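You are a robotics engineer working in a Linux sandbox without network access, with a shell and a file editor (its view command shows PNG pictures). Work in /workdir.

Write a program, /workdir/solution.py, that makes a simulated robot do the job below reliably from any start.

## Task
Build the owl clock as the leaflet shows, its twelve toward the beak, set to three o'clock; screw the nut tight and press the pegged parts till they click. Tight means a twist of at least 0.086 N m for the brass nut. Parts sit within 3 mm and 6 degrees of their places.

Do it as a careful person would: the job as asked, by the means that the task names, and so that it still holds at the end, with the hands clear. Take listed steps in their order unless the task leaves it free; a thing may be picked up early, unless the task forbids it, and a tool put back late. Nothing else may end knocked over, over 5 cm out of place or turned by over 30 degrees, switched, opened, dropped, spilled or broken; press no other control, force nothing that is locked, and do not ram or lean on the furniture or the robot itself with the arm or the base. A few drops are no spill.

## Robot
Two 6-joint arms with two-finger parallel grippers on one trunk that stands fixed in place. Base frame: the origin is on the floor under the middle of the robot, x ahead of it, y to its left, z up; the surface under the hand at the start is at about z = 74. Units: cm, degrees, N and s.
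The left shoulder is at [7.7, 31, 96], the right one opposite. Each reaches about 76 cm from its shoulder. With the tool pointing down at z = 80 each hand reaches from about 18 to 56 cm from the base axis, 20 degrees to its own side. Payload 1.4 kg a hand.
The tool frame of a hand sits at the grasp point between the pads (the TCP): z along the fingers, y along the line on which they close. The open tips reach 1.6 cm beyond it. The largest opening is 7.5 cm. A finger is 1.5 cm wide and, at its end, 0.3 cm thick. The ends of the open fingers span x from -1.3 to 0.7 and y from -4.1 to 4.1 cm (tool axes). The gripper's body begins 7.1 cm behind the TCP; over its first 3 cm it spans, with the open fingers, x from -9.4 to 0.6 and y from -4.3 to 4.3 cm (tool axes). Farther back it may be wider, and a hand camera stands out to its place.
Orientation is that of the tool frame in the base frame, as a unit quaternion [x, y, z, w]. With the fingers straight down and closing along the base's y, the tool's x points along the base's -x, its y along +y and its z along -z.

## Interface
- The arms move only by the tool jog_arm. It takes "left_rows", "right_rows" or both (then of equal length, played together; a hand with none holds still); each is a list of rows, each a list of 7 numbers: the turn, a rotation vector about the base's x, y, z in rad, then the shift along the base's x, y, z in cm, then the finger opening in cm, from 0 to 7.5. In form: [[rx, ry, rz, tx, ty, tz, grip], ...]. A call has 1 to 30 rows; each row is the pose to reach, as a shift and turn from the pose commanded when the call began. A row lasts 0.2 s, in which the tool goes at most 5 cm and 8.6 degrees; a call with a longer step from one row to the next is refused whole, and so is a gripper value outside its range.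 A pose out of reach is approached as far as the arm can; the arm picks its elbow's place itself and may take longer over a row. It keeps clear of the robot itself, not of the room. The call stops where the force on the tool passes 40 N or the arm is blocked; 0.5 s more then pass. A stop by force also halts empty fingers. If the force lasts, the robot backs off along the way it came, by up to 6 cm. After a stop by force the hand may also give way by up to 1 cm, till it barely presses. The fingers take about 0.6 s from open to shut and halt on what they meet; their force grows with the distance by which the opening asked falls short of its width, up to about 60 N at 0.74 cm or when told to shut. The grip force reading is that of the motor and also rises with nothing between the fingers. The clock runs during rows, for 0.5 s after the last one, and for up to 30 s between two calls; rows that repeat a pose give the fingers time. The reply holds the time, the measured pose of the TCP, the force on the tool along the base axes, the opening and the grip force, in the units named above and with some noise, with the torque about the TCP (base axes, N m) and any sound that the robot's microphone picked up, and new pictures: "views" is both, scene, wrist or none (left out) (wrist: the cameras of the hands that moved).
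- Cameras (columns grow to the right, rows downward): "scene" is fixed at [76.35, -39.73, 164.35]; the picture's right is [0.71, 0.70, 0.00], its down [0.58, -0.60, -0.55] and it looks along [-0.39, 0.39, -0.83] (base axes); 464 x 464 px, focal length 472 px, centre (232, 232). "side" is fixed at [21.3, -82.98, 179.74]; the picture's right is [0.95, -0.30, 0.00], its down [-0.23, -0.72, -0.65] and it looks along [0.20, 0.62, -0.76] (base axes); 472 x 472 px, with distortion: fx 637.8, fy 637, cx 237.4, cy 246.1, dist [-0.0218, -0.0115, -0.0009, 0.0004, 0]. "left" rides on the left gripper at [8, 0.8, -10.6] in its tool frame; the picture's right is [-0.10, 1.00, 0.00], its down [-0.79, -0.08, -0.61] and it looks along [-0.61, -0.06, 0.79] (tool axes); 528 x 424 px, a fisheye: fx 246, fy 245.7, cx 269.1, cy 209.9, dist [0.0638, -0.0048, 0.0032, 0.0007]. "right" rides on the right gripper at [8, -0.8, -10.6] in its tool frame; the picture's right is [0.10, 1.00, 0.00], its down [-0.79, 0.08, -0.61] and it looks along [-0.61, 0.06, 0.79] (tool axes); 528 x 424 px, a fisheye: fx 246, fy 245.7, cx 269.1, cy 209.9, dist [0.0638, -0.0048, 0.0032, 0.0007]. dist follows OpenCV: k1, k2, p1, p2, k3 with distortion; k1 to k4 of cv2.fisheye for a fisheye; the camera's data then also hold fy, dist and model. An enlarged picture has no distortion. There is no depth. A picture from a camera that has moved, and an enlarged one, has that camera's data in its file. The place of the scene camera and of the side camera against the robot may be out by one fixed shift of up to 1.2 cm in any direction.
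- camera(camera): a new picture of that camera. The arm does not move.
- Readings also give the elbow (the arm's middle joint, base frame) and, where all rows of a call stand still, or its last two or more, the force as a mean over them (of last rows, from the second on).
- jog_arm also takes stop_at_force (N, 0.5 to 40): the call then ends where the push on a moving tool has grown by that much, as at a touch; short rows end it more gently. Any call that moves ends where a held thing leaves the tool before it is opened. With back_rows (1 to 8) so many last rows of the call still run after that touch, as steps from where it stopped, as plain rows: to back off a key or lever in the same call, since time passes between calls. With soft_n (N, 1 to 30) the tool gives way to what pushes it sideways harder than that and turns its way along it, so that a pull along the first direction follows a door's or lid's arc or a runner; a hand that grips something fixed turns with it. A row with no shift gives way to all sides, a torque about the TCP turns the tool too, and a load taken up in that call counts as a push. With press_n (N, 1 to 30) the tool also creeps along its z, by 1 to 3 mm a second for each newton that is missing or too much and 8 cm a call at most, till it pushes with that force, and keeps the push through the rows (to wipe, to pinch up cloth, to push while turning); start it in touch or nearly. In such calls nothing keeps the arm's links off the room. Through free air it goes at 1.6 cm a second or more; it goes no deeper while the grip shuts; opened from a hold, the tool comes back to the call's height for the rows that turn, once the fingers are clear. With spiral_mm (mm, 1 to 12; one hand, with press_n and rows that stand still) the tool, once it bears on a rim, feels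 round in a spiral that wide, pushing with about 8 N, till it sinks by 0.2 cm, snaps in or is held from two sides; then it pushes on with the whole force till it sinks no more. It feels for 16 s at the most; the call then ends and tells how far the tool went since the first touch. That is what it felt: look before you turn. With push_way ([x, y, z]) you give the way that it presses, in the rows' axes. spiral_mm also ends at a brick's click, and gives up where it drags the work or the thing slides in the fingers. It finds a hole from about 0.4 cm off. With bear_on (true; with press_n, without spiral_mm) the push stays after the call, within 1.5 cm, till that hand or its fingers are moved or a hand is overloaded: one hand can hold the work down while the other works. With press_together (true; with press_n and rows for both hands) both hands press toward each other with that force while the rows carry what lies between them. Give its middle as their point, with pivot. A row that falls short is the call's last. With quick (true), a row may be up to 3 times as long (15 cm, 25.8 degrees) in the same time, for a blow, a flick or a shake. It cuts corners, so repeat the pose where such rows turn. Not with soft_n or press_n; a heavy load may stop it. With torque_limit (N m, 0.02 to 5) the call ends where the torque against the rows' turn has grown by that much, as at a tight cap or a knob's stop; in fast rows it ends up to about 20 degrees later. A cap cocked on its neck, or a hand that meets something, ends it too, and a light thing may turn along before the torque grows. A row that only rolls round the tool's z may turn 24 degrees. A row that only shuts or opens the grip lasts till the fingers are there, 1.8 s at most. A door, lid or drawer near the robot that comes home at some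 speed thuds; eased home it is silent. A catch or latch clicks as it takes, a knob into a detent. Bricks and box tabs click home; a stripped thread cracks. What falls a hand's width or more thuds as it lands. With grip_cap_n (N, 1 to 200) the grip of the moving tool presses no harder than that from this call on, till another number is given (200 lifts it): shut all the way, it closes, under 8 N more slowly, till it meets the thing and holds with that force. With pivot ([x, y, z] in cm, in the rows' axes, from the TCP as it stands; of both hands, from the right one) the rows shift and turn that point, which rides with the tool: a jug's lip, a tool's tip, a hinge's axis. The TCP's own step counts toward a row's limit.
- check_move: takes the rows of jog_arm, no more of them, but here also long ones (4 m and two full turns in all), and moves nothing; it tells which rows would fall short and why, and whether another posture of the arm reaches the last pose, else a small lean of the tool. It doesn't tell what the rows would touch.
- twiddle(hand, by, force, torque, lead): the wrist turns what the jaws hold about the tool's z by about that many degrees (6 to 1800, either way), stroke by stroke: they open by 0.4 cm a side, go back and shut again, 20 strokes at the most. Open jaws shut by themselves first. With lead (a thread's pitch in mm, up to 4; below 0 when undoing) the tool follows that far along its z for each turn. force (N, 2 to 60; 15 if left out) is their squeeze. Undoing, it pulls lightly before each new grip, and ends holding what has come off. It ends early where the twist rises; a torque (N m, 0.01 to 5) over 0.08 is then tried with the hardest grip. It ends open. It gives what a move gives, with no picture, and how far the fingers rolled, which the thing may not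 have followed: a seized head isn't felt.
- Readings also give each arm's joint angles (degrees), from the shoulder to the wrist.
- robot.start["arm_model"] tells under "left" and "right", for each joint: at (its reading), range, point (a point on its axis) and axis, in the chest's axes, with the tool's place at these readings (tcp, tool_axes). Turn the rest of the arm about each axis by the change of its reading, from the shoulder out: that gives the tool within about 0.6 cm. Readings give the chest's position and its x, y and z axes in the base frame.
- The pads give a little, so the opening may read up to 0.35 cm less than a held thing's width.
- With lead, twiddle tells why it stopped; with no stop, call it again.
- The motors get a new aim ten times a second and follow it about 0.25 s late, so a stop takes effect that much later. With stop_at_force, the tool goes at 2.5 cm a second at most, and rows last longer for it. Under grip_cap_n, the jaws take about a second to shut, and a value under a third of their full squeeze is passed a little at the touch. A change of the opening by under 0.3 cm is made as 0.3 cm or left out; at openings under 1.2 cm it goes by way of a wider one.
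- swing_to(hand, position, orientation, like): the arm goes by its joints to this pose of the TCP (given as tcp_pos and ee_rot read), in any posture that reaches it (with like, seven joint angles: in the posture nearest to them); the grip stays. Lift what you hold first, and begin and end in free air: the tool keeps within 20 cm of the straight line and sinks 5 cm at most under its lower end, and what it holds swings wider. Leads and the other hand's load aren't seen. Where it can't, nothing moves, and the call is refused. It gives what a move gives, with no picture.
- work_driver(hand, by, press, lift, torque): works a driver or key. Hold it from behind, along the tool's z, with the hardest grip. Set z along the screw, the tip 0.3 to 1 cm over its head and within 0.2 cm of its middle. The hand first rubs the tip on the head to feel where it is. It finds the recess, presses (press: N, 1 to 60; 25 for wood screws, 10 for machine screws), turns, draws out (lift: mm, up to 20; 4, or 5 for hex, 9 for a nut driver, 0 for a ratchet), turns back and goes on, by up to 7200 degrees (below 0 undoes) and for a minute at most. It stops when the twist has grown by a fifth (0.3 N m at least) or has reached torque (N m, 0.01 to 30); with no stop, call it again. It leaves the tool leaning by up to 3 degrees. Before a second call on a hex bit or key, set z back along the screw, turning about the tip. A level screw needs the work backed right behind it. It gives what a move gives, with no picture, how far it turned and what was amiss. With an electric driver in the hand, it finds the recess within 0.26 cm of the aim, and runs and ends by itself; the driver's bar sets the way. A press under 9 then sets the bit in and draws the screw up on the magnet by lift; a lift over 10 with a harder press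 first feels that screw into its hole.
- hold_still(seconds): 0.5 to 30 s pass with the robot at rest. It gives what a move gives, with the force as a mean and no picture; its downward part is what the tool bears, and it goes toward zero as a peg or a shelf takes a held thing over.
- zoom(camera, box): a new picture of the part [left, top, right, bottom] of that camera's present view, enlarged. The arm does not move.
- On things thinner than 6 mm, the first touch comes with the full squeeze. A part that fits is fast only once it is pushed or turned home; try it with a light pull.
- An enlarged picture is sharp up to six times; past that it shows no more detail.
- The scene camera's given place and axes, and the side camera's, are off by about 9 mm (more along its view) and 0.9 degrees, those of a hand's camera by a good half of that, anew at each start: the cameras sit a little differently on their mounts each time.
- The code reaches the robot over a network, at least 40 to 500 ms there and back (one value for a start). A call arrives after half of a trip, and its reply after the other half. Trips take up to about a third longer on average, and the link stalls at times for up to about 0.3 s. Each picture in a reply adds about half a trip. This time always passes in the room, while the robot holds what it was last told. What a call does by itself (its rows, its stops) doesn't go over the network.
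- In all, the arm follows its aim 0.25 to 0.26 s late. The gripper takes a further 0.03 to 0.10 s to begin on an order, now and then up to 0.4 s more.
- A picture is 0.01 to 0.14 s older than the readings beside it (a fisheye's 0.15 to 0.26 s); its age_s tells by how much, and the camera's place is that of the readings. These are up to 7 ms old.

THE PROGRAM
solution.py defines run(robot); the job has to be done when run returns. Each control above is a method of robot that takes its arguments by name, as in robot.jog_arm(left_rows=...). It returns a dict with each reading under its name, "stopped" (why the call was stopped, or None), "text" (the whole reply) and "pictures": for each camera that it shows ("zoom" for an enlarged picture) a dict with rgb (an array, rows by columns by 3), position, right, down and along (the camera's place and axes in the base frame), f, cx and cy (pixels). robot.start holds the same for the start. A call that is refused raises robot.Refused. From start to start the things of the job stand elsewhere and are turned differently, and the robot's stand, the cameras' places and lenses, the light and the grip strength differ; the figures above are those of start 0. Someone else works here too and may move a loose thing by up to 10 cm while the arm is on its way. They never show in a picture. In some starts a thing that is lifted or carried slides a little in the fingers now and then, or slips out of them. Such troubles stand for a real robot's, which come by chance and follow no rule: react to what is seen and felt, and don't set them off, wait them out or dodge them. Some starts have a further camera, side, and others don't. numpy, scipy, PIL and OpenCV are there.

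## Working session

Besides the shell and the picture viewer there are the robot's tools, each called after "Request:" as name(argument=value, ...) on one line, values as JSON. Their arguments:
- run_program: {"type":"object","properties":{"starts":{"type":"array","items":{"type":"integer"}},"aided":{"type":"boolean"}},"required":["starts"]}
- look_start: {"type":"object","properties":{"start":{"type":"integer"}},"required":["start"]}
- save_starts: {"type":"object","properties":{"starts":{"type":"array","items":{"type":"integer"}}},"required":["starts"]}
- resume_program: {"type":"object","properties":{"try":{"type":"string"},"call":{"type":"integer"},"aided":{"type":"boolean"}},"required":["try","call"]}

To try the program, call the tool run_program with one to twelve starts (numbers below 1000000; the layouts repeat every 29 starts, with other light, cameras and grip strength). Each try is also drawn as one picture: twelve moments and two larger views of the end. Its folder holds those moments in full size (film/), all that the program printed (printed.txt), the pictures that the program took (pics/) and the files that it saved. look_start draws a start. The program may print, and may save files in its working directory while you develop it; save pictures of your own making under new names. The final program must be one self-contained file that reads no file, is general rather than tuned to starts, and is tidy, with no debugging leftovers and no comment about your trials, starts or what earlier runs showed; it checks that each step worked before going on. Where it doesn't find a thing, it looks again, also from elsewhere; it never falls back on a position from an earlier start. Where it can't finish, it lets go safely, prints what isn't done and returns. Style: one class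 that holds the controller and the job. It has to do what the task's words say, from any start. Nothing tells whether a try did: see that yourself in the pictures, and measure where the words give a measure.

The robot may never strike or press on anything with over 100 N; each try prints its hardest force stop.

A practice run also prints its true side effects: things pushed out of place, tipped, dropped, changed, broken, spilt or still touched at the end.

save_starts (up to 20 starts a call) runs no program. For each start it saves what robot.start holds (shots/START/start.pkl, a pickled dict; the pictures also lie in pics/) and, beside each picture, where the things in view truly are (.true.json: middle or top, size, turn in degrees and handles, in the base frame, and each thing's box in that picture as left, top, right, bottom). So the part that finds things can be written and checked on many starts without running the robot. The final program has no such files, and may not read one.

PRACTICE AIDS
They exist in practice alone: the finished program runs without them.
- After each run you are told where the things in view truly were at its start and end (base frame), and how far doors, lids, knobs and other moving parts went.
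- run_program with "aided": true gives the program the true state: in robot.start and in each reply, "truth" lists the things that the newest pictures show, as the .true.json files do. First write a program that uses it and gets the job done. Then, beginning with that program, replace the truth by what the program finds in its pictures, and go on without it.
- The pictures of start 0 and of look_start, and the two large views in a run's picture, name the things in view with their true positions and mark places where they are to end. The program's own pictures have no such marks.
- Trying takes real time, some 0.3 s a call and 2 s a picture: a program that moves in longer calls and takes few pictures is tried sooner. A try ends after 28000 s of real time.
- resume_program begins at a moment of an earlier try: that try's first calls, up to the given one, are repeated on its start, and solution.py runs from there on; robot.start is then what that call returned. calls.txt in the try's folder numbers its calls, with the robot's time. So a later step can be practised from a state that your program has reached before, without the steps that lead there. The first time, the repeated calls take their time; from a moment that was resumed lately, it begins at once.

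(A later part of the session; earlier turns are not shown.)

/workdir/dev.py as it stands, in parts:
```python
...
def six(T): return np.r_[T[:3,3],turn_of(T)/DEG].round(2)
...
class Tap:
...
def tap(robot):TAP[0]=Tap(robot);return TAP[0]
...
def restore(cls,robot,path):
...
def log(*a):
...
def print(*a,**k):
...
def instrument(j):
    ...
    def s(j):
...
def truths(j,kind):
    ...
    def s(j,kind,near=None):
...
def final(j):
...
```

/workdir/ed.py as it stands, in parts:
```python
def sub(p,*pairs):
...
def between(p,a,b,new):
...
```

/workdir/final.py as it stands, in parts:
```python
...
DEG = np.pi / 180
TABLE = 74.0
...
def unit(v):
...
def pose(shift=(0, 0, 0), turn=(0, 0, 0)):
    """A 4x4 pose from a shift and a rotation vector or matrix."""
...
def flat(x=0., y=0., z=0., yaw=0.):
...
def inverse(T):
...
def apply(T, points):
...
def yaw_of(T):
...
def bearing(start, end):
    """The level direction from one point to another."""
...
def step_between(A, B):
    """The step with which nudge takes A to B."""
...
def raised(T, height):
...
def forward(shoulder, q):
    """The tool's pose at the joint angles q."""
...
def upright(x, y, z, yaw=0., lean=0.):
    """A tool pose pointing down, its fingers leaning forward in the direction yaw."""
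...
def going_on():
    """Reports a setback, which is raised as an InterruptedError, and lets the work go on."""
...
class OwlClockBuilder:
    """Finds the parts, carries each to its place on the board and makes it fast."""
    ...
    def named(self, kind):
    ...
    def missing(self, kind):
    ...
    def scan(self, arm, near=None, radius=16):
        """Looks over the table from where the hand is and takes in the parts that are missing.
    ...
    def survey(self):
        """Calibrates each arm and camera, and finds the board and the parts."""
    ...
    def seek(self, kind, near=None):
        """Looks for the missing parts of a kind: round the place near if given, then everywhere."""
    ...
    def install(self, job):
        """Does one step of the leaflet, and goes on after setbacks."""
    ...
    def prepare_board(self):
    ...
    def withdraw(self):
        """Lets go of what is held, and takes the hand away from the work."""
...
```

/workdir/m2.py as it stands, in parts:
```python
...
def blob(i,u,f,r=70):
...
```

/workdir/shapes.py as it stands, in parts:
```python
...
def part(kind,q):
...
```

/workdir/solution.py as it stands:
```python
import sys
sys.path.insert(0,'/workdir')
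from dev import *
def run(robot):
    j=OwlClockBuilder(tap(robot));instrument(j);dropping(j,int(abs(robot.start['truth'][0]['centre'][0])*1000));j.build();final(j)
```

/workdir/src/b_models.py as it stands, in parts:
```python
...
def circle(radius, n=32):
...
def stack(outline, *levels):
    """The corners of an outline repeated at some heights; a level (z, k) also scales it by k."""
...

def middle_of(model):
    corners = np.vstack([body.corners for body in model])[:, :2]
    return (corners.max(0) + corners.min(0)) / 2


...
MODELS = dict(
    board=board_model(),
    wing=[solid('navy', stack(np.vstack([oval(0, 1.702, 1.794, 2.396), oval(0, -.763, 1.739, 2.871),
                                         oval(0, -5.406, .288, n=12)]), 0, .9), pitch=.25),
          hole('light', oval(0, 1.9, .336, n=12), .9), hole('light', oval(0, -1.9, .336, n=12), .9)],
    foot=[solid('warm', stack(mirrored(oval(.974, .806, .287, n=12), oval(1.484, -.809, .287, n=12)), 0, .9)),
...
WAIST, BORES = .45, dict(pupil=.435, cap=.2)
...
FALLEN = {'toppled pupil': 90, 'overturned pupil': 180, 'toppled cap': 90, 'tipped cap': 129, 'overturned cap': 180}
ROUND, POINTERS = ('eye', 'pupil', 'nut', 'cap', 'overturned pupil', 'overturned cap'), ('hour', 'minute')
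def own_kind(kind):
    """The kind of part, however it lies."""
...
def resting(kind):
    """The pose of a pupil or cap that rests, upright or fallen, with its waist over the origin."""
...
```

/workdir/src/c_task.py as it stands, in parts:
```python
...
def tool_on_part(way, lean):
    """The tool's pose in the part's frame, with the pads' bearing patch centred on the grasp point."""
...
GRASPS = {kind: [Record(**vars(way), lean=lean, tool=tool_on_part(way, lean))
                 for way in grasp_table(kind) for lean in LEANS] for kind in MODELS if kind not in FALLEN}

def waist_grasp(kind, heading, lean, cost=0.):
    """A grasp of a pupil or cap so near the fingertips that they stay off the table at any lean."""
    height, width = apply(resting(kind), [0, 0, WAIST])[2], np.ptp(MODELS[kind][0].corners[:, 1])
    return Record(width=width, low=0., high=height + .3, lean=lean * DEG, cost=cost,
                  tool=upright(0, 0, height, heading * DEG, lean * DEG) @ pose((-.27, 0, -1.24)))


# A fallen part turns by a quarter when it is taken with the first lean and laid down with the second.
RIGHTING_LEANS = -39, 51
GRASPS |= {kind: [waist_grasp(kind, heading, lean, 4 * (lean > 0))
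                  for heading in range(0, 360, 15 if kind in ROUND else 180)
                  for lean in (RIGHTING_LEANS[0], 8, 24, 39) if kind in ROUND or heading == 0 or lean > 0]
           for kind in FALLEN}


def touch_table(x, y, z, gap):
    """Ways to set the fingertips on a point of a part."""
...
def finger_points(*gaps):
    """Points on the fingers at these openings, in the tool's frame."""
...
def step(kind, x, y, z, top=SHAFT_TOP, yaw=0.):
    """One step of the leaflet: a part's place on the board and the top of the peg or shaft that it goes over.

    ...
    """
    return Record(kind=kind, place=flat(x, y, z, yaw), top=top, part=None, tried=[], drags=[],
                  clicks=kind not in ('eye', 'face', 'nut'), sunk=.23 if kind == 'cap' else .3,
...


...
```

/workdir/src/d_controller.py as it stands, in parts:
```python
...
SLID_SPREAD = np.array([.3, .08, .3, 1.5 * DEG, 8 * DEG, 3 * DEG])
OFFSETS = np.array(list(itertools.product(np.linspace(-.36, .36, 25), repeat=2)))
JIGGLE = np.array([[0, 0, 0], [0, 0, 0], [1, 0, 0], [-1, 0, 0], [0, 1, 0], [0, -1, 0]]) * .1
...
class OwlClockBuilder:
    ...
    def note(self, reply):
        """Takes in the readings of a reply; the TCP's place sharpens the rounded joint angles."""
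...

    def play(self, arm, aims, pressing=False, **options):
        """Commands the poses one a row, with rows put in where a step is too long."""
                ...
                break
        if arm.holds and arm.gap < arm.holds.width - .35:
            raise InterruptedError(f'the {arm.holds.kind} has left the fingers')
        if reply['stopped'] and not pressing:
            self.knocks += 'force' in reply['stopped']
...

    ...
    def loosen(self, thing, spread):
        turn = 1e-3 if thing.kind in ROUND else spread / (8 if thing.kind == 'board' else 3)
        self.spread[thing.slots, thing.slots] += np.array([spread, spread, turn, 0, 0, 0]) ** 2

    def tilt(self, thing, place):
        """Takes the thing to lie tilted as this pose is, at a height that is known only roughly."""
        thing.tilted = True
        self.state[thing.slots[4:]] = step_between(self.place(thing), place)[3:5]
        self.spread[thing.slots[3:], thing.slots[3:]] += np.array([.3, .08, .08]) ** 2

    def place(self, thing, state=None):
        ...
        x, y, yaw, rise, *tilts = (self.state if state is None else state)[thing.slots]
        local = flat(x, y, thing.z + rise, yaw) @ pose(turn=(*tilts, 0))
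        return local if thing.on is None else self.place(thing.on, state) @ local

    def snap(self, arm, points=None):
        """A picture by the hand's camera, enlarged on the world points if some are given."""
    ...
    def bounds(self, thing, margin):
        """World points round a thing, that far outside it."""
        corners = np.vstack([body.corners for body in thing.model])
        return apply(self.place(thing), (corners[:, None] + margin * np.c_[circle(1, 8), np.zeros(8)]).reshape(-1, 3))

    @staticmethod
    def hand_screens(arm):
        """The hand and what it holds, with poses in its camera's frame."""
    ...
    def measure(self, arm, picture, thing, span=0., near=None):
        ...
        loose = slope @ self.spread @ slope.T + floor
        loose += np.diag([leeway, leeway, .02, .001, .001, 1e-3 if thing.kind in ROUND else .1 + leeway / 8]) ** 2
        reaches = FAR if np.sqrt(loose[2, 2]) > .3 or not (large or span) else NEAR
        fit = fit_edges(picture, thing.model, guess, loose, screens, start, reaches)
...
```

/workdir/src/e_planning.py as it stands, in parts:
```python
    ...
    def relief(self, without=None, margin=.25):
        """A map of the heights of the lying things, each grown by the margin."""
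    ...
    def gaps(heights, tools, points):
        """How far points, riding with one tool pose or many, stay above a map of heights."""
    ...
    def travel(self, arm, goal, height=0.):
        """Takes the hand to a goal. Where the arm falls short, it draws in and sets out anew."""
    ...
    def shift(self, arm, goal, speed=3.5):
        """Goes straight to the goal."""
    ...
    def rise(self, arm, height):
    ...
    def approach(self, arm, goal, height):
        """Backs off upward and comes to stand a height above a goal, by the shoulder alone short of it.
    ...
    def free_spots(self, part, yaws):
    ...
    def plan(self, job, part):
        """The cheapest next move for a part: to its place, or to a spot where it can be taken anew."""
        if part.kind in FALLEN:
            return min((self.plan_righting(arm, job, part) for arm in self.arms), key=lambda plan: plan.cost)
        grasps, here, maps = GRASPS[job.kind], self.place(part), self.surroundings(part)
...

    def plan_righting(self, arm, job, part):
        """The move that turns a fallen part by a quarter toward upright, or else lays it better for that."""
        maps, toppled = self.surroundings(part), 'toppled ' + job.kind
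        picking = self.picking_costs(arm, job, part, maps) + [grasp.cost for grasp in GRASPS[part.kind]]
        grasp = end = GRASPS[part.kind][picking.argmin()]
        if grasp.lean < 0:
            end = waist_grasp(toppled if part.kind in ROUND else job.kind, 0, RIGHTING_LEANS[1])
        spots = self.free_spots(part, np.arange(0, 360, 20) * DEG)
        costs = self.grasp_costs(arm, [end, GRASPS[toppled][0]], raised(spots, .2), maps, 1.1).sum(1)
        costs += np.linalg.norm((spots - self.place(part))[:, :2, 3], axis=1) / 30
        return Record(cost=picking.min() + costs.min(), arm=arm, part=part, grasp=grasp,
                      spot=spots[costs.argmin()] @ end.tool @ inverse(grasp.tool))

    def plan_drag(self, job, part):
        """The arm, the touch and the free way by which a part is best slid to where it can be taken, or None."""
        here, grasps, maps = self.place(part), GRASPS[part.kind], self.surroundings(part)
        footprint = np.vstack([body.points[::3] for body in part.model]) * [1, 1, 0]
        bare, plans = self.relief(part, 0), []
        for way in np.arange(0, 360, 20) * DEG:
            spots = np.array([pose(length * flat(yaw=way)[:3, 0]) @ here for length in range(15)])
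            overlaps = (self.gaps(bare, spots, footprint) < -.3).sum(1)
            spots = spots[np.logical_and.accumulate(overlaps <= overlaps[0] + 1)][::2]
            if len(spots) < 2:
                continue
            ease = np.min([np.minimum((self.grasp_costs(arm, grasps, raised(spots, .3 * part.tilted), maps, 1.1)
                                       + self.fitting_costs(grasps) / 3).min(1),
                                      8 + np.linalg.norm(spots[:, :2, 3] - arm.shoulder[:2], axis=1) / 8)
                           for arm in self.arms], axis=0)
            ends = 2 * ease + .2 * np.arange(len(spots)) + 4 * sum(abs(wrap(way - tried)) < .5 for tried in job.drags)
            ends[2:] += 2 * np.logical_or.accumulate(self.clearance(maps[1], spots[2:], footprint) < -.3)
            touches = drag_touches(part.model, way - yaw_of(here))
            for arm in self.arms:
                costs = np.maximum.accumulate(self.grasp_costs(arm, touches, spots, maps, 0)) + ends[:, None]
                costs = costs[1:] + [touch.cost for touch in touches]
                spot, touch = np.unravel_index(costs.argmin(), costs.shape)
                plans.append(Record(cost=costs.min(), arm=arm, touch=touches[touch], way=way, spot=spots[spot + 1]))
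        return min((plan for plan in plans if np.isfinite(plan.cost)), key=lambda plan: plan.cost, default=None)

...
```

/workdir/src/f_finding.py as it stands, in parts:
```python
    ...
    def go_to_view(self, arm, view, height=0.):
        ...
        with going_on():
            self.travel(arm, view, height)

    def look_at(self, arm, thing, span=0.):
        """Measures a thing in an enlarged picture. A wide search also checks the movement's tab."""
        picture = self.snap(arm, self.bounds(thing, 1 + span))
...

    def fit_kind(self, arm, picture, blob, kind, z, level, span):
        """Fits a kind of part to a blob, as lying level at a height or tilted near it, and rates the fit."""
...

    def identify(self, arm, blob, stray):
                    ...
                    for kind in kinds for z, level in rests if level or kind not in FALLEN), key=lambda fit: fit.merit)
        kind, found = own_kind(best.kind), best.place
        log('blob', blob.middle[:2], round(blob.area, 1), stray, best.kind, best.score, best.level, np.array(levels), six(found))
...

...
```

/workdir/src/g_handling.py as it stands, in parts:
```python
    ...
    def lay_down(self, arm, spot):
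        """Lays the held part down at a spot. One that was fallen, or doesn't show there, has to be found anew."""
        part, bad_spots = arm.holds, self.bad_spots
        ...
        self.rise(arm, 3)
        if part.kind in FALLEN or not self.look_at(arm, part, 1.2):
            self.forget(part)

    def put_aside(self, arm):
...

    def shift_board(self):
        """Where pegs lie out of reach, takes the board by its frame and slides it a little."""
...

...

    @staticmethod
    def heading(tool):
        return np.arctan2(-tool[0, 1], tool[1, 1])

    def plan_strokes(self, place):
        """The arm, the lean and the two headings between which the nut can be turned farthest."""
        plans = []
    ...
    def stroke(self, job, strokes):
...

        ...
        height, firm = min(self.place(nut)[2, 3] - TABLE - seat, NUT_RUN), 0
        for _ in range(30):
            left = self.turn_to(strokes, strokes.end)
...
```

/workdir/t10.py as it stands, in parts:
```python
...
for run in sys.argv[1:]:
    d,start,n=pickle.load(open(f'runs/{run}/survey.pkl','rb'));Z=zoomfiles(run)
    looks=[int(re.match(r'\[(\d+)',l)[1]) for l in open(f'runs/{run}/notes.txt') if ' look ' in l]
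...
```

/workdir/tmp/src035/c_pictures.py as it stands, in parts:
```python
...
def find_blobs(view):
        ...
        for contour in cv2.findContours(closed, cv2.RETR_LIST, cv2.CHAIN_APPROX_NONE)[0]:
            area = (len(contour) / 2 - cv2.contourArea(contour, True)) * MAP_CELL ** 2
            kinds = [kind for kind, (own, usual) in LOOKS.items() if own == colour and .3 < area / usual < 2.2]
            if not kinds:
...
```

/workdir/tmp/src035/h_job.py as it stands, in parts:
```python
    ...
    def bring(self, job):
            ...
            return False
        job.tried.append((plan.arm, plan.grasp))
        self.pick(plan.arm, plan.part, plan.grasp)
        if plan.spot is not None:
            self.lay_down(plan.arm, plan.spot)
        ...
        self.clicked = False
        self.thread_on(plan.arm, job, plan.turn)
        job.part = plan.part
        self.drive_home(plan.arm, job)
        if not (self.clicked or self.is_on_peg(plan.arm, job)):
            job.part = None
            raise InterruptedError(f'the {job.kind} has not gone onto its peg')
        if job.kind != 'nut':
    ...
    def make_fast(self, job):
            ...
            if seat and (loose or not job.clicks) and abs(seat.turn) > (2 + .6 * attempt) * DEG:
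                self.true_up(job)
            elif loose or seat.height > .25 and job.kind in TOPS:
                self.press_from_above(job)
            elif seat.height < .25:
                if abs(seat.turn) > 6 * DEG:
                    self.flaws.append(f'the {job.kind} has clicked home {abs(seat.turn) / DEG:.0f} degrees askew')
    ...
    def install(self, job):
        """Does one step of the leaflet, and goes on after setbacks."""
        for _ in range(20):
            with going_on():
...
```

```bash
cd /workdir && cp -r src tmp/src038 && cat > tmp/e1.py <<'EOF'
from ed import *
sub('src/c_task.py',
("""def waist_grasp(kind, heading, lean, cost=0.):
    \"\"\"A grasp of a pupil or cap so near the fingertips that they stay off the table at any lean.\"\"\"
    height, width = apply(resting(kind), [0, 0, WAIST])[2], np.ptp(MODELS[kind][0].corners[:, 1])
    return Record(width=width, low=0., high=height + .3, lean=lean * DEG, cost=cost,
                  tool=upright(0, 0, height, heading * DEG, lean * DEG) @ pose((-.27, 0, -1.24)))


# A fallen part turns by a quarter when it is taken with the first lean and laid down with the second.
RIGHTING_LEANS = -39, 51
GRASPS |= {kind: [waist_grasp(kind, heading, lean, 4 * (lean > 0))
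                  for heading in range(0, 360, 15 if kind in ROUND else 180)
                  for lean in (RIGHTING_LEANS[0], 8, 24, 39) if kind in ROUND or heading == 0 or lean > 0]
           for kind in FALLEN}
""","""def waist_grasp(kind, heading, lean):
    \"\"\"A grasp of a pupil or cap so near the fingertips that they stay off the table at any lean.\"\"\"
    height, width = apply(resting(kind), [0, 0, WAIST])[2], np.ptp(MODELS[kind][0].corners[:, 1])
    return Record(heading=heading, width=width, low=0., high=height + .3, lean=lean, cost=0.,
                  tool=upright(0, 0, height, heading, lean) @ pose((-.27, 0, -1.24)))


# A fallen part turns by a quarter or more when it is taken leaning backward and set down leaning far forward.
TAKING_LEANS, SETTING_LEANS = np.array([-39, 8, 24, 39]) * DEG, np.array([51, 60, 68]) * DEG
GRASPS |= {kind: [waist_grasp(kind, heading * DEG, lean) for heading in range(0, 360, 15 if kind in ROUND else 180)
                  for lean in TAKING_LEANS if kind in ROUND or heading == 0 or lean > 0] for kind in FALLEN}
FLAT = 'wing', 'foot', 'beak', 'hour', 'minute'
GRASPS |= {'overturned ' + kind: [Record(**vars(way), lean=lean, tool=tool_on_part(way, lean))
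                                  for way in grasp_table(kind) for lean in TAKING_LEANS] for kind in FLAT}


def setting_grasp(model, grasp, lean):
    \"\"\"The pose at which the tool, turned to a new lean, stands a part on its edge where it could also lie.\"\"\"
    tool = upright(0, 0, 0, lean=lean)
    corners = apply(tool @ inverse(grasp.tool), corners_of(model))
    ahead, _, low = corners[corners[:, 2].argmin()]
    stand = flat(*middle_of(model), 0, grasp.heading) @ flat(np.ptp(corners[:, 2]) / 2 - ahead, 0, -low)
    return Record(width=grasp.width, tool=stand @ tool)
"""),
("part=None, tried=[], drags=[],","part=None, tried=[], drags=[], misses=0,"))
sub('src/b_models.py',
("""def middle_of(model):
    corners = np.vstack([body.corners for body in model])[:, :2]
    return (corners.max(0) + corners.min(0)) / 2
""","""def corners_of(model):
    return np.vstack([body.corners for body in model])


def middle_of(model):
    corners = corners_of(model)[:, :2]
    return (corners.max(0) + corners.min(0)) / 2
"""))
sub('src/c_pictures.py',
("""            area = (len(contour) / 2 - cv2.contourArea(contour, True)) * MAP_CELL ** 2
""","""            if colour == 'warm' and cv2.contourArea(cv2.convexHull(contour)) * MAP_CELL ** 2 > 60:
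                contour = cv2.convexHull(contour, clockwise=True)  # the face's ring may be broken
            area = (cv2.arcLength(contour, True) * .45 - cv2.contourArea(contour, True)) * MAP_CELL ** 2
"""))
sub('src/d_controller.py',
("""        if arm.holds and arm.gap < arm.holds.width - .35:
            raise InterruptedError(f'the {arm.holds.kind} has left the fingers')
        if reply""","""        self.check_hold(arm)
        if reply"""),
("""    def play(self, arm""","""    @staticmethod
    def check_hold(arm):
        if arm.holds and arm.gap < arm.holds.width - .35:
            raise InterruptedError(f'the {arm.holds.kind} has left the fingers')

    def play(self, arm"""),
("""        self.spread[thing.slots, thing.slots] += np.array([spread, spread, turn, 0, 0, 0]) ** 2

    def tilt(self, thing, place):
        \"\"\"Takes the thing to lie tilted as this pose is, at a height that is known only roughly.\"\"\"
        thing.tilted = True
        self.state[thing.slots[4:]] = step_between(self.place(thing), place)[3:5]
        self.spread[thing.slots[3:], thing.slots[3:]] += np.array([.3, .08, .08]) ** 2
""","""        self.spread[thing.slots, thing.slots] += np.r_[spread, spread, turn, TILT_SPREAD * thing.tilted] ** 2

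    def tilt(self, thing, place):
        \"\"\"Takes the thing to lie tilted as this pose is, at a height that is known only roughly.\"\"\"
        local = place if thing.on is None else inverse(self.place(thing.on)) @ place
        tilts = unit(np.cross([0, 0, 1], local[:3, 2])) * np.arccos(min(1, local[2, 2]))
        self.state[thing.slots[[2, 4, 5]]] = yaw_of(pose(turn=-tilts) @ local), *tilts[:2]
        thing.tilted = True
        self.loosen(thing, 0)
"""),
("local = flat(x, y, thing.z + rise, yaw) @ pose(turn=(*tilts, 0))","local = pose((x, y, thing.z + rise), (*tilts, 0)) @ flat(yaw=yaw)"),
("""        corners = np.vstack([body.corners for body in thing.model])
        return apply(self.place(thing), (corners[:, None] + margin * np.c_[circle(1, 8), np.zeros(8)]).reshape(-1, 3))
""","""        ring = stack(circle(margin, 8), 0)
        return apply(self.place(thing), (corners_of(thing.model)[:, None] + ring).reshape(-1, 3))
"""),
("""        loose += np.diag([leeway, leeway, .02, .001, .001, 1e-3 if thing.kind in ROUND else .1 + leeway / 8]) ** 2
""","""        rest = TILT_SPREAD if thing.tilted else (.02, .001, .001)
        loose += np.diag([leeway, leeway, *rest, 1e-3 if thing.kind in ROUND else .1 + leeway / 8]) ** 2
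"""),
("""OFFSETS = np""","""TILT_SPREAD, STEEP_TILTS = np.array([.3, .08, .08]), circle(35 * DEG, 8)
OFFSETS = np"""))
between('src/e_planning.py',"    def plan_righting","    def plan_drag",'''    def plan_righting(self, arm, job, part):
        """The move that turns a fallen part toward upright by a quarter or more, or else lays it better for that."""
        maps, grasps = self.surroundings(part), GRASPS[part.kind]
        picking = self.picking_costs(arm, job, part, maps) + [grasp.cost + 4 * (grasp.lean > 0) for grasp in grasps]
        spots = self.free_spots(part, np.arange(0, 360, 20) * DEG)
        distances, plans = np.linalg.norm((spots - self.place(part))[:, :2, 3], axis=1), []
        for best in picking.argsort()[:3]:
            grasp = grasps[best]
            ends, again = [grasp], grasps[0]
            if grasp.lean < 0:
                leans = SETTING_LEANS if job.kind in FLAT else SETTING_LEANS[:1]
                ends, again = [setting_grasp(part.model, grasp, lean) for lean in leans], grasp
            costs = self.grasp_costs(arm, [*ends, again], raised(spots, .2), maps, 1.1)
            costs = costs[:, :-1] + (costs[:, -1] + distances / 30)[:, None] - .5 * np.arange(len(ends))
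            spot, end = np.unravel_index(costs.argmin(), costs.shape)
            plans.append(Record(cost=picking[best] + costs.min(), arm=arm, part=part, grasp=grasp,
                                spot=spots[spot] @ ends[end].tool @ inverse(grasp.tool)))
        return min(plans, key=lambda plan: plan.cost)

    def plan_sweep(self, corners, ways, height):
        """The arm and the tool's two end poses for pushing a thing at a height, in the freest of some directions."""
        heights, plans = self.relief(margin=.5), []
        ground = (corners[:, 2] - self.gaps(self.relief(margin=0), np.eye(4), corners)).min()
        touches = [touch for touch in touch_table(0, 0, ground + height, 1.) if abs(np.sin(touch.heading)) < .8]
        for way, arm in itertools.product(ways, self.arms):
            along = flat(*corners.mean(0)[:2], 0, way)
            behind = apply(inverse(along), corners)[:, 0].min()
            places = np.array([along @ flat(behind + ahead) for ahead in (-2, 0, 2.5)])
            crowd = (self.gaps(heights, pose(3 * along[:3, 0]), corners) < -.3).mean()
            costs = self.grasp_costs(arm, touches, places, [heights], 0).max(0)
            costs += [6 * crowd + abs(np.sin(touch.heading)) + touch.lean ** 2 for touch in touches]
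            start, end = places[::2] @ touches[costs.argmin()].tool
            plans.append(Record(cost=costs.min(), arm=arm, way=way, start=start, end=end))
        return min(plans, key=lambda plan: plan.cost)

''')
sub('src/e_planning.py',("        if part.kind in FALLEN:\n            return min((self.plan_righting","        if part.kind != job.kind:\n            return min((self.plan_righting"))
between('src/f_finding.py',"    def fit_kind","        kind, found = own_kind(best.kind)",'''    def fit_kind(self, arm, picture, blob, span, kind, z, tilts=None):
        """Fits a kind of part to a blob, as lying level at a height or tilted about so from it, and rates the fit."""
        camera, screens, model, level = self.camera(arm), self.hand_screens(arm), MODELS[kind], tilts is None
        tilted = pose(turn=(0, 0, 0) if level else (*tilts, 0))
        middle = z + .7 * model[0].radius * np.linalg.norm(tilted[2, :2])
        guess = inverse(camera) @ flat(*sighted(camera[:3, 3], blob.middle, middle), middle) @ tilted
        turns = np.zeros(1) if kind in ROUND else np.arange(0, 360, 8) * DEG
        spread = np.r_[.5, .5, (.2, .01, .01) if level else (.5, .15, .15), 1e-3 if kind in ROUND else .15]
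        fits = []
        for sector in turns.reshape(5 if kind in FALLEN and kind not in ROUND else 1, -1):
            fit = Record(pose=guess @ flat(*-middle_of(model)))
            for leeway in (span,) if level else (span, .3):
                start = search_plane(picture, model, fit.pose, leeway, sector, screens)
                fit = fit_edges(picture, model, start, np.diag(spread ** 2), screens, None, NEAR if level else FAR)
            sunk = max(0, TABLE - apply(camera @ fit.pose, model[0].corners)[:, 2].min())
            merit = fit.score + (.14 - .15 * abs(fit.step[2]) if level else -.3 * sunk)
            if kind in FALLEN:
                merit += .3 * fit.good[fit.edges.body == 1].sum() / 16 - .12
            fits.append(Record(merit=merit, score=fit.score, kind=kind, z=z, level=level, place=camera @ fit.pose))
            note('  kind', kind, z, tilts, fit.score, merit, six(camera @ fit.pose))
        return max(fits, key=lambda fit: fit.merit)

    def identify(self, arm, blob, stray):
        """Takes an enlarged picture of a blob and adds the part whose model fits it best."""
        def fit_as(*hypothesis):
            return self.fit_kind(arm, picture, blob, 1.4 + stray, *hypothesis)

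        picture = self.snap(arm, blob.middle + stack(circle(np.sqrt(blob.area) * .7 + 2 + 2 * stray), 0))
        levels, wanted = self.supports(self.camera(arm)[:3, 3], blob.middle), [*filter(self.missing, blob.kinds)]
        fallen = [kind for kind in FALLEN if own_kind(kind) in wanted and self.lost_at is not None]
        fits = [fit_as(kind, z) for kind in blob.kinds + fallen for z in levels]
        if stray:
            fits += [fit_as(kind, levels[0] + rise, (0, 0)) for kind in blob.kinds for rise in (.5, 1.6)]
        if stray and max(fit.score for fit in fits) < .8:
            fits += [fit_as(kind, levels[0], tilts) for kind in wanted for tilts in STEEP_TILTS]
        best = max(fits, key=lambda fit: fit.merit)
''')
sub('src/f_finding.py',("""            self.travel(arm, view, height)

""","""            self.travel(arm, view, height)
        self.check_hold(arm)

"""))
sub('src/g_handling.py',
("One that was fallen, or doesn't show there, has to be found anew.","One that was turned, or doesn't show there, has to be found anew."),
("""        if part.kind in FALLEN or not self.look_at(arm, part, 1.2):
            self.forget(part)
""","""        if spot[2, 2] < .9 or not self.look_at(arm, part, 1.2):
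            self.forget(part)
        if spot[2, 2] < .9 and own_kind(part.kind) in FLAT:
            self.sweep(self.plan_sweep(apply(spot, corners_of(part.model)), [bearing((0, 0), spot[:2, 2])], 2.))
"""),
("""    def shift_board(self):""","""    def sweep(self, plan):
        \"\"\"Draws the fingertips level through the place where a thing stands, to push it over or along.\"\"\"
        if not np.isfinite(plan.cost):
            return
        arm, arm.grip = plan.arm, 1.
        self.travel(arm, raised(plan.start, 4), 84)
        self.approach(arm, plan.start, 1.5)
        self.come_down(arm, plan.start, 1.5, .4)
        self.shift(arm, plan.end, speed=.8)
        log('swept', arm.hand, plan.way / DEG, plan.cost, six(plan.start), six(inverse(plan.end) @ self.tool(arm)))
        self.rise(arm, 4)

    def upset(self, job, part):
        \"\"\"Gives a push to a part that cannot be taken, as it may stand on edge or lean on something.\"\"\"
        ways = [way for way in np.arange(0, 360, 30) * DEG if not job.drags or abs(np.sin(way - job.drags[-1])) > .7]
        corners = apply(self.place(part), corners_of(part.model))
        self.forget(part)
        plan = self.plan_sweep(corners, ways, (1.4, 1.4, .5)[len(job.drags) % 3])
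        job.drags.append(plan.way)
        self.sweep(plan)

    def shift_board(self):"""))
sub('src/h_job.py',
("""        job.tried.append((plan.arm, plan.grasp))
        self.pick(plan.arm, plan.part, plan.grasp)
""","""        job.misses += 1
        if job.misses % 3 == 0:
            self.upset(job, plan.part)
            return False
        job.tried.append((plan.arm, plan.grasp))
        self.pick(plan.arm, plan.part, plan.grasp)
        job.misses = 0
"""),
("""        self.thread_on(plan.arm, job, plan.turn)
""","""        try:
            self.thread_on(plan.arm, job, plan.turn)
        except InterruptedError:
            if not self.clicked:
                raise
"""),
("""                self.true_up(job)
            elif loose or""","""                self.true_up(job)
            elif loose and attempt > 1 and job.kind in FLAT and self.lost_at is not None:
                job.part.kind, job.part = 'overturned ' + job.kind, None
                raise InterruptedError(f'the {job.kind} does not click, and may be upside down')
            elif loose or"""),
("for _ in range(20):","for _ in range(30):"))
EOF
PYTHONPATH=. python tmp/e1.py && python build.py
```

```text
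unused globals []
lines 2298 long []
```

```bash
cd /workdir && cat > tmp/e2.py <<'EOF'
from ed import *
sub('src/c_pictures.py',
("""            if colour == 'warm' and cv2.contourArea(cv2.convexHull(contour)) * MAP_CELL ** 2 > 60:
                contour = cv2.convexHull(contour, clockwise=True)  # the face's ring may be broken
            area = (cv2.arcLength(contour, True) * .45 - cv2.contourArea(contour, True)) * MAP_CELL ** 2
""","""            area = (len(contour) / 2 - cv2.contourArea(contour, True)) * MAP_CELL ** 2
            hull = cv2.convexHull(contour)
            if colour == 'warm' and area > 4 and cv2.contourArea(hull) * MAP_CELL ** 2 > 60:
                contour, area = hull, cv2.contourArea(hull) * MAP_CELL ** 2  # the face's ring may show broken
"""))
sub('src/h_job.py',("job.misses % 3","job.misses % 4"))
EOF
PYTHONPATH=. python tmp/e2.py; cat runs/038_start60/pics/1527_zoom.json | head -c 600; echo; cat > t27.py <<'EOF'
"t27.py run checkpoint kind x y pic... : replays scan() on stored pictures (zooms are cut from the next stored zoom or from the wide picture)"
from dev import *
import sys,json,time
run,cp,kind=sys.argv[1:4];near=np.array([*map(float,sys.argv[4:6]),76.])
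def load(n):
    f=glob.glob(f'runs/{run}/pics/{n}_*.json')[0];p=json.load(open(f));p['rgb']=np.array(Image.open(f[:-4]+'png').convert('RGB'));return f.split('_')[-1][:-5],p
class Fake:
    Refused=KeyError;start=None
    def camera(s,camera):return dict(text='',pictures={camera:load(s.n)[1]})
    def zoom(s,camera,box):
        name,p=load(s.n+1) if glob.glob(f'runs/{run}/pics/{s.n+1}_zoom.json') else load(s.n)
        return dict(text='',pictures=dict(zoom=p))
SAVE[0]=False
for n in map(int,sys.argv[6:]):
    r=Fake();r.start={};j=restore(OwlClockBuilder,r,f'runs/{run}/{cp}.pkl');r.n=n;TAP[0]=None
    arm=j.arms[HANDS.index(load(n)[0])];arm.gap=7.5
    j.forget(next(p for p in j.named(kind) if not p.done));t=time.time();print('--',n);j.scan(arm,near,16)
    print([(p.kind,six(j.place(p)),p.tilted) for p in j.named(kind) if not p.done],round(time.time()-t,1),'s')
EOF
python t27.py 038_start60 step9 face 40 11 1526 1529 1532 1534 1536 1538 1540 2>&1 | cut -c1-200; rm -f log.txt notes.txt
```

```text
{"position": [27.55, 19.65, 100.83], "right": [0.6093, 0.793, 0.0026], "down": [0.5134, -0.3969, 0.7608], "along": [0.6043, -0.4622, -0.649], "f": 933.8, "cx": 221.4, "cy": 476.8, "age_s": 0.199}
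-- 1526
[0] blob [45.52  9.06] 86.5 True face 0.49 False [75.2] [  42.1    11.35   78.85  -44.02   20.82 -123.61]
[] 7.8 s
-- 1529
[0] blob [48.65  8.48] 47.4 True face 0.09 True [75.2] [ 45.94   6.83  75.42   0.17   0.18 173.32]
[] 6.9 s
-- 1532
[0] blob [44.06  8.29] 107.3 True face 0.92 False [75.2 76.8] [  41.86   11.25   79.05  -41.3    23.33 -117.61]
[('face', array([  41.86,   11.25,   79.05,  -41.3 ,   23.34, -117.59]), True)] 8.7 s
-- 1534
[0] blob [43.94  6.87] 102.7 True face 0.89 False [75.2 76.8] [  41.88   11.21   79.01  -41.25   22.89 -117.44]
[('face', array([  41.88,   11.21,   79.01,  -41.24,   22.9 , -117.43]), True)] 9.1 s
-- 1536
[] 0.5 s
-- 1538
[] 0.5 s
-- 1540
[] 0.5 s
```

```bash
cd /workdir && cat > devflip.py <<'EOF'
import sys
sys.path.insert(0,'/workdir')
import dev
from dev import *
dev.FLAT+=('nut',);dev.ROUND+=('overturned nut',)
GRASPS['overturned nut']=[Record(**vars(way),lean=lean,tool=tool_on_part(way,lean)) for way in grasp_table('nut') for lean in TAKING_LEANS]
def run(robot):
    j=OwlClockBuilder(tap(robot));instrument(j);j.survey();j.prepare_board()
    C=OwlClockBuilder;seek=C.seek
    def s(j,kind,near=None):
        if near is not None and j.missing(kind):log('TRUTH',kind,truths(j,kind),'near',near)
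        seek(j,kind,near)
    C.seek=s
    for n in (0,2,4,9,10,11,12,13):
        job=j.steps[n]
        try:
            if job.kind in dev.FLAT:
                parts=sorted(j.named(job.kind),key=lambda p:j.plan(job,p).cost)
                for p in parts[1:]:p.done=True
                parts[0].kind='overturned '+job.kind;j.lost_at=j.place(parts[0])[:3,3]
            j.install(job)
        except RuntimeError as e:
            print('GAVE UP',job.kind,e,truths(j,job.kind))
            if job.top>6 or job.kind=='movement':break
            with going_on():j.empty_hand()
    j.withdraw();final(j)
EOF
cp devflip.py solution.py; cat t2.py | head -30; cat > t28.py <<'EOF'
from dev import *
import sys,time
class Fake:Refused=KeyError;start={}
SAVE[0]=False
for run in sys.argv[1:]:
    j=restore(OwlClockBuilder,Fake(),f'runs/{run}/survey.pkl');TAP[0]=None
    for n in (0,2,4,12,13):
        job=j.steps[n];job.misses=0;part=j.named(job.kind)[0];part.kind='overturned '+job.kind
        for k in range(3):
            t=time.time();p=j.plan(job,part);tool=p.spot@p.grasp.tool
            print(run,job.kind,p.arm.hand,round(p.grasp.lean/DEG),round(p.cost,1),six(j.place(part))[:2],'->',six(tool)[:3],'turn',round(np.arccos(p.spot[2,2].clip(-1,1))/DEG),round(time.time()-t,1),'s',end=' ')
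            if p.grasp.lean<0 or not np.isfinite(p.cost):
                s=j.plan_sweep(apply(p.spot,corners_of(part.model)),[bearing((0,0),p.spot[:2,2])],2.);print('sweep',s.arm.hand,round(s.cost,1),six(s.start)[:3],six(s.end)[:3]);break
            print();j.put(part,p.spot)
        part.kind=job.kind
EOF
python t28.py 038_start60 038_start62
```

```text
from dev import *
from lay import layout
print(len(FINGER_POINTS))
for n in map(int,sys.argv[1:]):
    j=OwlClockBuilder(Record(start=pickle.load(open(f'shots/{n}/start.pkl','rb'))))
    for t in layout(n):j.add_thing(NAMES[t['name']],truepose(t))
    j.board=j.named('board')[0];out=[];t0=time.time();b=j.plan_board_shift()
    if b:j.put(j.board,b.spot)
    for job in leaflet_steps():
        part=[p for p in j.named(job.kind) if not p.done][0];s=job.kind+':'
        for k in range(4):
            p=j.plan(job,part)
            if not np.isfinite(p.cost):
                try:d=j.plan_drag(job,part)
                except RuntimeError:s+='NONE';break
                s+=f'DRAG{d.arm.hand[0]}{d.touch.cost:.0f}L{d.touch.lean/DEG:.0f}({d.spot[0,3]:.0f},{d.spot[1,3]:.0f})';j.put(part,d.spot);continue
            s+=f"{p.arm.hand[0]}{p.grasp.lean/DEG:.0f}"
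            if p.spot is None:s+=f"={p.cost:.1f}";break
            s+=f"({p.spot[0,3]:.0f},{p.spot[1,3]:.0f})";j.put(part,p.spot)
        j.put(part,j.goal_of(job),j.board);part.done=True;out.append(s)
    print(n,round(time.time()-t0),' '.join(out))
038_start60 wing right -39 -0.5 [31.15 -8.6 ] -> [30.49 -3.85 78.1 ] turn 99 0.9 s sweep left 0.4 [28.96  0.34 77.51] [30.5  -3.88 77.51]
038_start60 foot right -39 2.8 [25.5  -7.15] -> [36.46 -3.93 75.98] turn 90 1.5 s sweep right 0.0 [39.57 -6.16 77.51] [36.12 -3.27 77.51]
038_start60 beak right -39 0.0 [ 35.59 -23.21] -> [ 36.45 -24.25  75.46] turn 90 1.3 s sweep right 0.8 [ 38.71 -26.66  77.51] [ 36.17 -22.94  77.51]
038_start60 hour left -39 -0.1 [25.3  33.39] -> [27.64 24.98 77.34] turn 99 1.3 s sweep left 0.0 [28.93 21.43 77.51] [27.4  25.66 77.51]
038_start60 minute left -39 inf [35.76 49.77] -> [26.   17.44 74.9 ] turn 90 1.1 s sweep left 0.4 [25.92 21.24 77.51] [25.92 16.74 77.51]
038_start62 wing right 24 4.0 [ 51.23 -12.63] -> [ 51.81 -11.78  75.83] turn 0 0.7 s 
038_start62 wing right 24 4.0 [ 52. -12.] -> [ 51.81 -11.78  75.83] turn 0 0.8 s 
038_start62 wing right 24 4.0 [ 52. -12.] -> [ 51.81 -11.78  75.83] turn 0 0.7 s 
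038_start62 foot right -39 0.2 [ 38.42 -30.91] -> [ 43.71 -31.64  75.98] turn 90 1.2 s sweep right 0.0 [ 44.09 -27.83  77.51] [ 43.31 -32.26  77.51]
038_start62 beak right -39 0.2 [ 32.97 -29.36] -> [ 35.99 -26.54  76.14] turn 90 1.4 s sweep right 0.0 [ 37.87 -23.82  77.51] [ 35.92 -27.87  77.51]
038_start62 hour left -39 0.5 [37.77 39.34] -> [37.86 40.81 77.47] turn 90 1.2 s sweep left 0.0 [40.09 37.71 77.51] [37.5  41.4  77.51]
038_start62 minute left -39 3.2 [51.89 27.15] -> [45.89 29.01 75.56] turn 90 1.0 s sweep left 0.0 [45.97 33.03 77.51] [45.58 28.55 77.51]
```

```bash
cd /workdir && cat > tmp/e3.py <<'EOF'
from ed import *
sub('src/c_task.py',
("""                                  for way in grasp_table(kind) for lean in TAKING_LEANS] for kind in FLAT}
""","""                                  for way in grasp_table(kind) if way.cost <= 1 for lean in TAKING_LEANS]
           for kind in FLAT}
"""),
("""    corners = apply(tool @ inverse(grasp.tool), corners_of(model))
""","""    corners = apply(tool, np.vstack([apply(inverse(grasp.tool), corners_of(model)), finger_points(0)]))
"""),
("flat(np.ptp(corners[:, 2]) / 2 - ahead, 0, -low)","flat(model[0].radius - ahead, 0, -low)"))
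sub('src/e_planning.py',
("""        picking = self.picking_costs(arm, job, part, maps) + [grasp.cost + 4 * (grasp.lean > 0) for grasp in grasps]
""","""        picking = self.picking_costs(arm, job, part, maps) + [grasp.cost for grasp in grasps]
        turning = np.array([grasp.lean < 0 for grasp in grasps])
"""),
("""        for best in picking.argsort()[:3]:
            grasp = grasps[best]
            ends, again = [grasp], grasps[0]
            if grasp.lean < 0:
                leans = SETTING_LEANS if job.kind in FLAT else SETTING_LEANS[:1]
                ends, again = [setting_grasp(part.model, grasp, lean) for lean in leans], grasp
            costs = self.grasp_costs(arm, [*ends, again], raised(spots, .2), maps, 1.1)
            costs = costs[:, :-1] + (costs[:, -1] + distances / 30)[:, None] - .5 * np.arange(len(ends))
""","""        for best in (np.where(turning == wanted, picking, np.inf).argmin() for wanted in (True, False)):
            grasp = grasps[best]
            ends, again = [grasp], grasps[0]
            if turning[best]:
                leans = SETTING_LEANS if job.kind in FLAT else SETTING_LEANS[:1]
                ends, again = [setting_grasp(part.model, grasp, lean) for lean in leans], grasp
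            costs = self.grasp_costs(arm, [*ends, again], raised(spots, .2), maps, 1.1)
            later = costs[:, -1].clip(0, 3) if turning[best] else 2 * costs[:, -1] + 7
            costs = costs[:, :-1] + (later + distances / 30)[:, None] - .5 * np.arange(len(ends))
"""))
EOF
PYTHONPATH=. python tmp/e3.py; python t28.py 038_start60 038_start62 038_start67 038_start43 | cut -c1-120
```

```text
038_start60 wing right -39 -0.5 [31.15 -8.6 ] -> [30.49 -3.84 78.1 ] turn 99 0.7 s sweep left 0.4 [28.96  0.36 77.51] [3
038_start60 foot right -39 1.5 [25.5  -7.15] -> [ 36.   -14.94  75.5 ] turn 90 1.0 s sweep right 0.0 [ 36.   -11.7   77.
038_start60 beak right -39 0.0 [ 35.59 -23.21] -> [ 37.23 -25.39  75.5 ] turn 90 0.8 s sweep right 0.8 [ 39.49 -27.8   7
038_start60 hour left -39 -0.1 [25.3  33.39] -> [33.22 30.14 77.34] turn 99 0.9 s sweep left 0.0 [34.51 26.6  77.51] [32
038_start60 minute left -39 0.1 [35.76 49.77] -> [39.52 44.19 75.5 ] turn 90 0.8 s sweep left 0.0 [41.59 41.72 77.51] [3
038_start62 wing right 8 7.0 [ 51.23 -12.63] -> [ 51.97 -11.97  75.73] turn 0 0.7 s 
038_start62 wing right 8 7.0 [ 52. -12.] -> [ 51.97 -11.97  75.73] turn 0 0.6 s 
038_start62 wing right 8 7.0 [ 52. -12.] -> [ 51.97 -11.97  75.73] turn 0 0.7 s 
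038_start62 foot right -39 0.2 [ 38.42 -30.91] -> [ 43.75 -31.45  75.98] turn 90 1.1 s sweep right 0.0 [ 44.12 -27.64  7
038_start62 beak right -39 0.2 [ 32.97 -29.36] -> [ 36.19 -26.14  76.14] turn 90 0.9 s sweep right 0.0 [ 38.06 -23.42  7
038_start62 hour left -39 0.3 [37.77 39.34] -> [38.61 38.52 75.5 ] turn 90 0.9 s sweep left 0.0 [40.43 35.84 77.51] [37.
038_start62 minute left 8 7.2 [51.89 27.15] -> [47.99 30.02 75.73] turn 0 0.9 s 
038_start62 minute left -39 -0.4 [48. 30.] -> [42.89 33.06 78.81] turn 99 0.9 s sweep left 0.0 [44.46 28.75 77.51] [42.9
038_start67 wing left -39 inf [ 69.24 -24.89] -> [32.62 35.7  79.41] turn 107 0.8 s sweep left 0.0 [34.29 40.28 77.51] [
038_start67 foot right -39 0.5 [ 33.08 -44.36] -> [ 34.16 -29.41  75.98] turn 90 1.3 s sweep right 0.0 [ 36.45 -27.11  7
038_start67 beak right -39 0.4 [ 42.85 -31.31] -> [ 42.59 -32.33  75.62] turn 90 1.0 s sweep right 0.1 [ 43.11 -35.55  7
038_start67 hour left -39 5.5 [62.76 25.97] -> [34.75 30.14 77.23] turn 99 1.1 s sweep left 0.0 [36.29 33.56 77.51] [34.
038_start67 minute left -39 3.7 [29.16 25.62] -> [31.47 33.01 78.16] turn 99 1.1 s sweep left 0.0 [33.54 29.7  77.51] [3
038_start43 wing right -39 -0.4 [ 34.62 -36.41] -> [ 36.88 -36.43  79.68] turn 99 0.5 s sweep right 0.4 [ 38.3  -40.31  
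038_start43 foot right -39 0.4 [ 24.48 -11.34] -> [ 27.75 -11.45  75.98] turn 90 0.9 s sweep right 0.2 [28.02 -8.21 77.5
038_start43 beak right -39 0.1 [ 30.   -27.94] -> [ 33.23 -27.39  75.5 ] turn 90 0.6 s sweep right 0.0 [ 35.49 -29.8   7
038_start43 hour left -39 0.3 [34.96 46.02] -> [36.48 45.53 75.5 ] turn 90 0.7 s sweep left 0.0 [36.81 48.75 77.51] [36.
038_start43 minute left -39 3.1 [56.92 40.79] -> [45.4  41.41 78.42] turn 90 0.7 s sweep left 0.0 [44.6  45.14 77.51] [4
```

```bash
cd /workdir && cat > tmp/e4.py <<'EOF'
from ed import *
sub('src/c_task.py',
("""    corners = apply(tool, np.vstack([apply(inverse(grasp.tool), corners_of(model)), finger_points(0)]))
""","""    corners = np.vstack([apply(tool @ inverse(grasp.tool), corners_of(model)),
                         apply(raised(tool, -.1), finger_points(0))])
"""))
sub('src/e_planning.py',("[*ends, again], raised(spots, .2), maps","[*ends, again], spots, maps"))
EOF
PYTHONPATH=. python tmp/e4.py; python t28.py 038_start62 | cut -c1-120; python build.py
```

```text
038_start62 wing right 8 7.0 [ 51.23 -12.63] -> [ 52.   -12.04  75.73] turn 0 0.8 s 
038_start62 wing right -39 -0.2 [ 52. -12.] -> [ 48.88 -22.43  79.68] turn 99 0.7 s sweep right 0.0 [ 50.5  -26.86  77.5
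038_start62 foot right -39 0.2 [ 38.42 -30.91] -> [ 35.95 -23.39  75.98] turn 90 0.9 s sweep right 0.0 [ 37.31 -20.45  7
038_start62 beak right -39 0.2 [ 32.97 -29.36] -> [ 36.19 -26.14  76.14] turn 90 0.8 s sweep right 0.0 [ 38.06 -23.42  7
038_start62 hour left -39 0.3 [37.77 39.34] -> [38.61 38.52 75.6 ] turn 90 0.8 s sweep left 0.0 [40.43 35.84 77.51] [37.
038_start62 minute left 8 7.3 [51.89 27.15] -> [43.99 30.02 75.73] turn 0 0.8 s 
038_start62 minute left -39 -0.4 [44. 30.] -> [38.89 26.94 78.81] turn 99 0.8 s sweep left 0.0 [40.26 30.71 77.51] [38.7
unused globals []
lines 2303 long []
```

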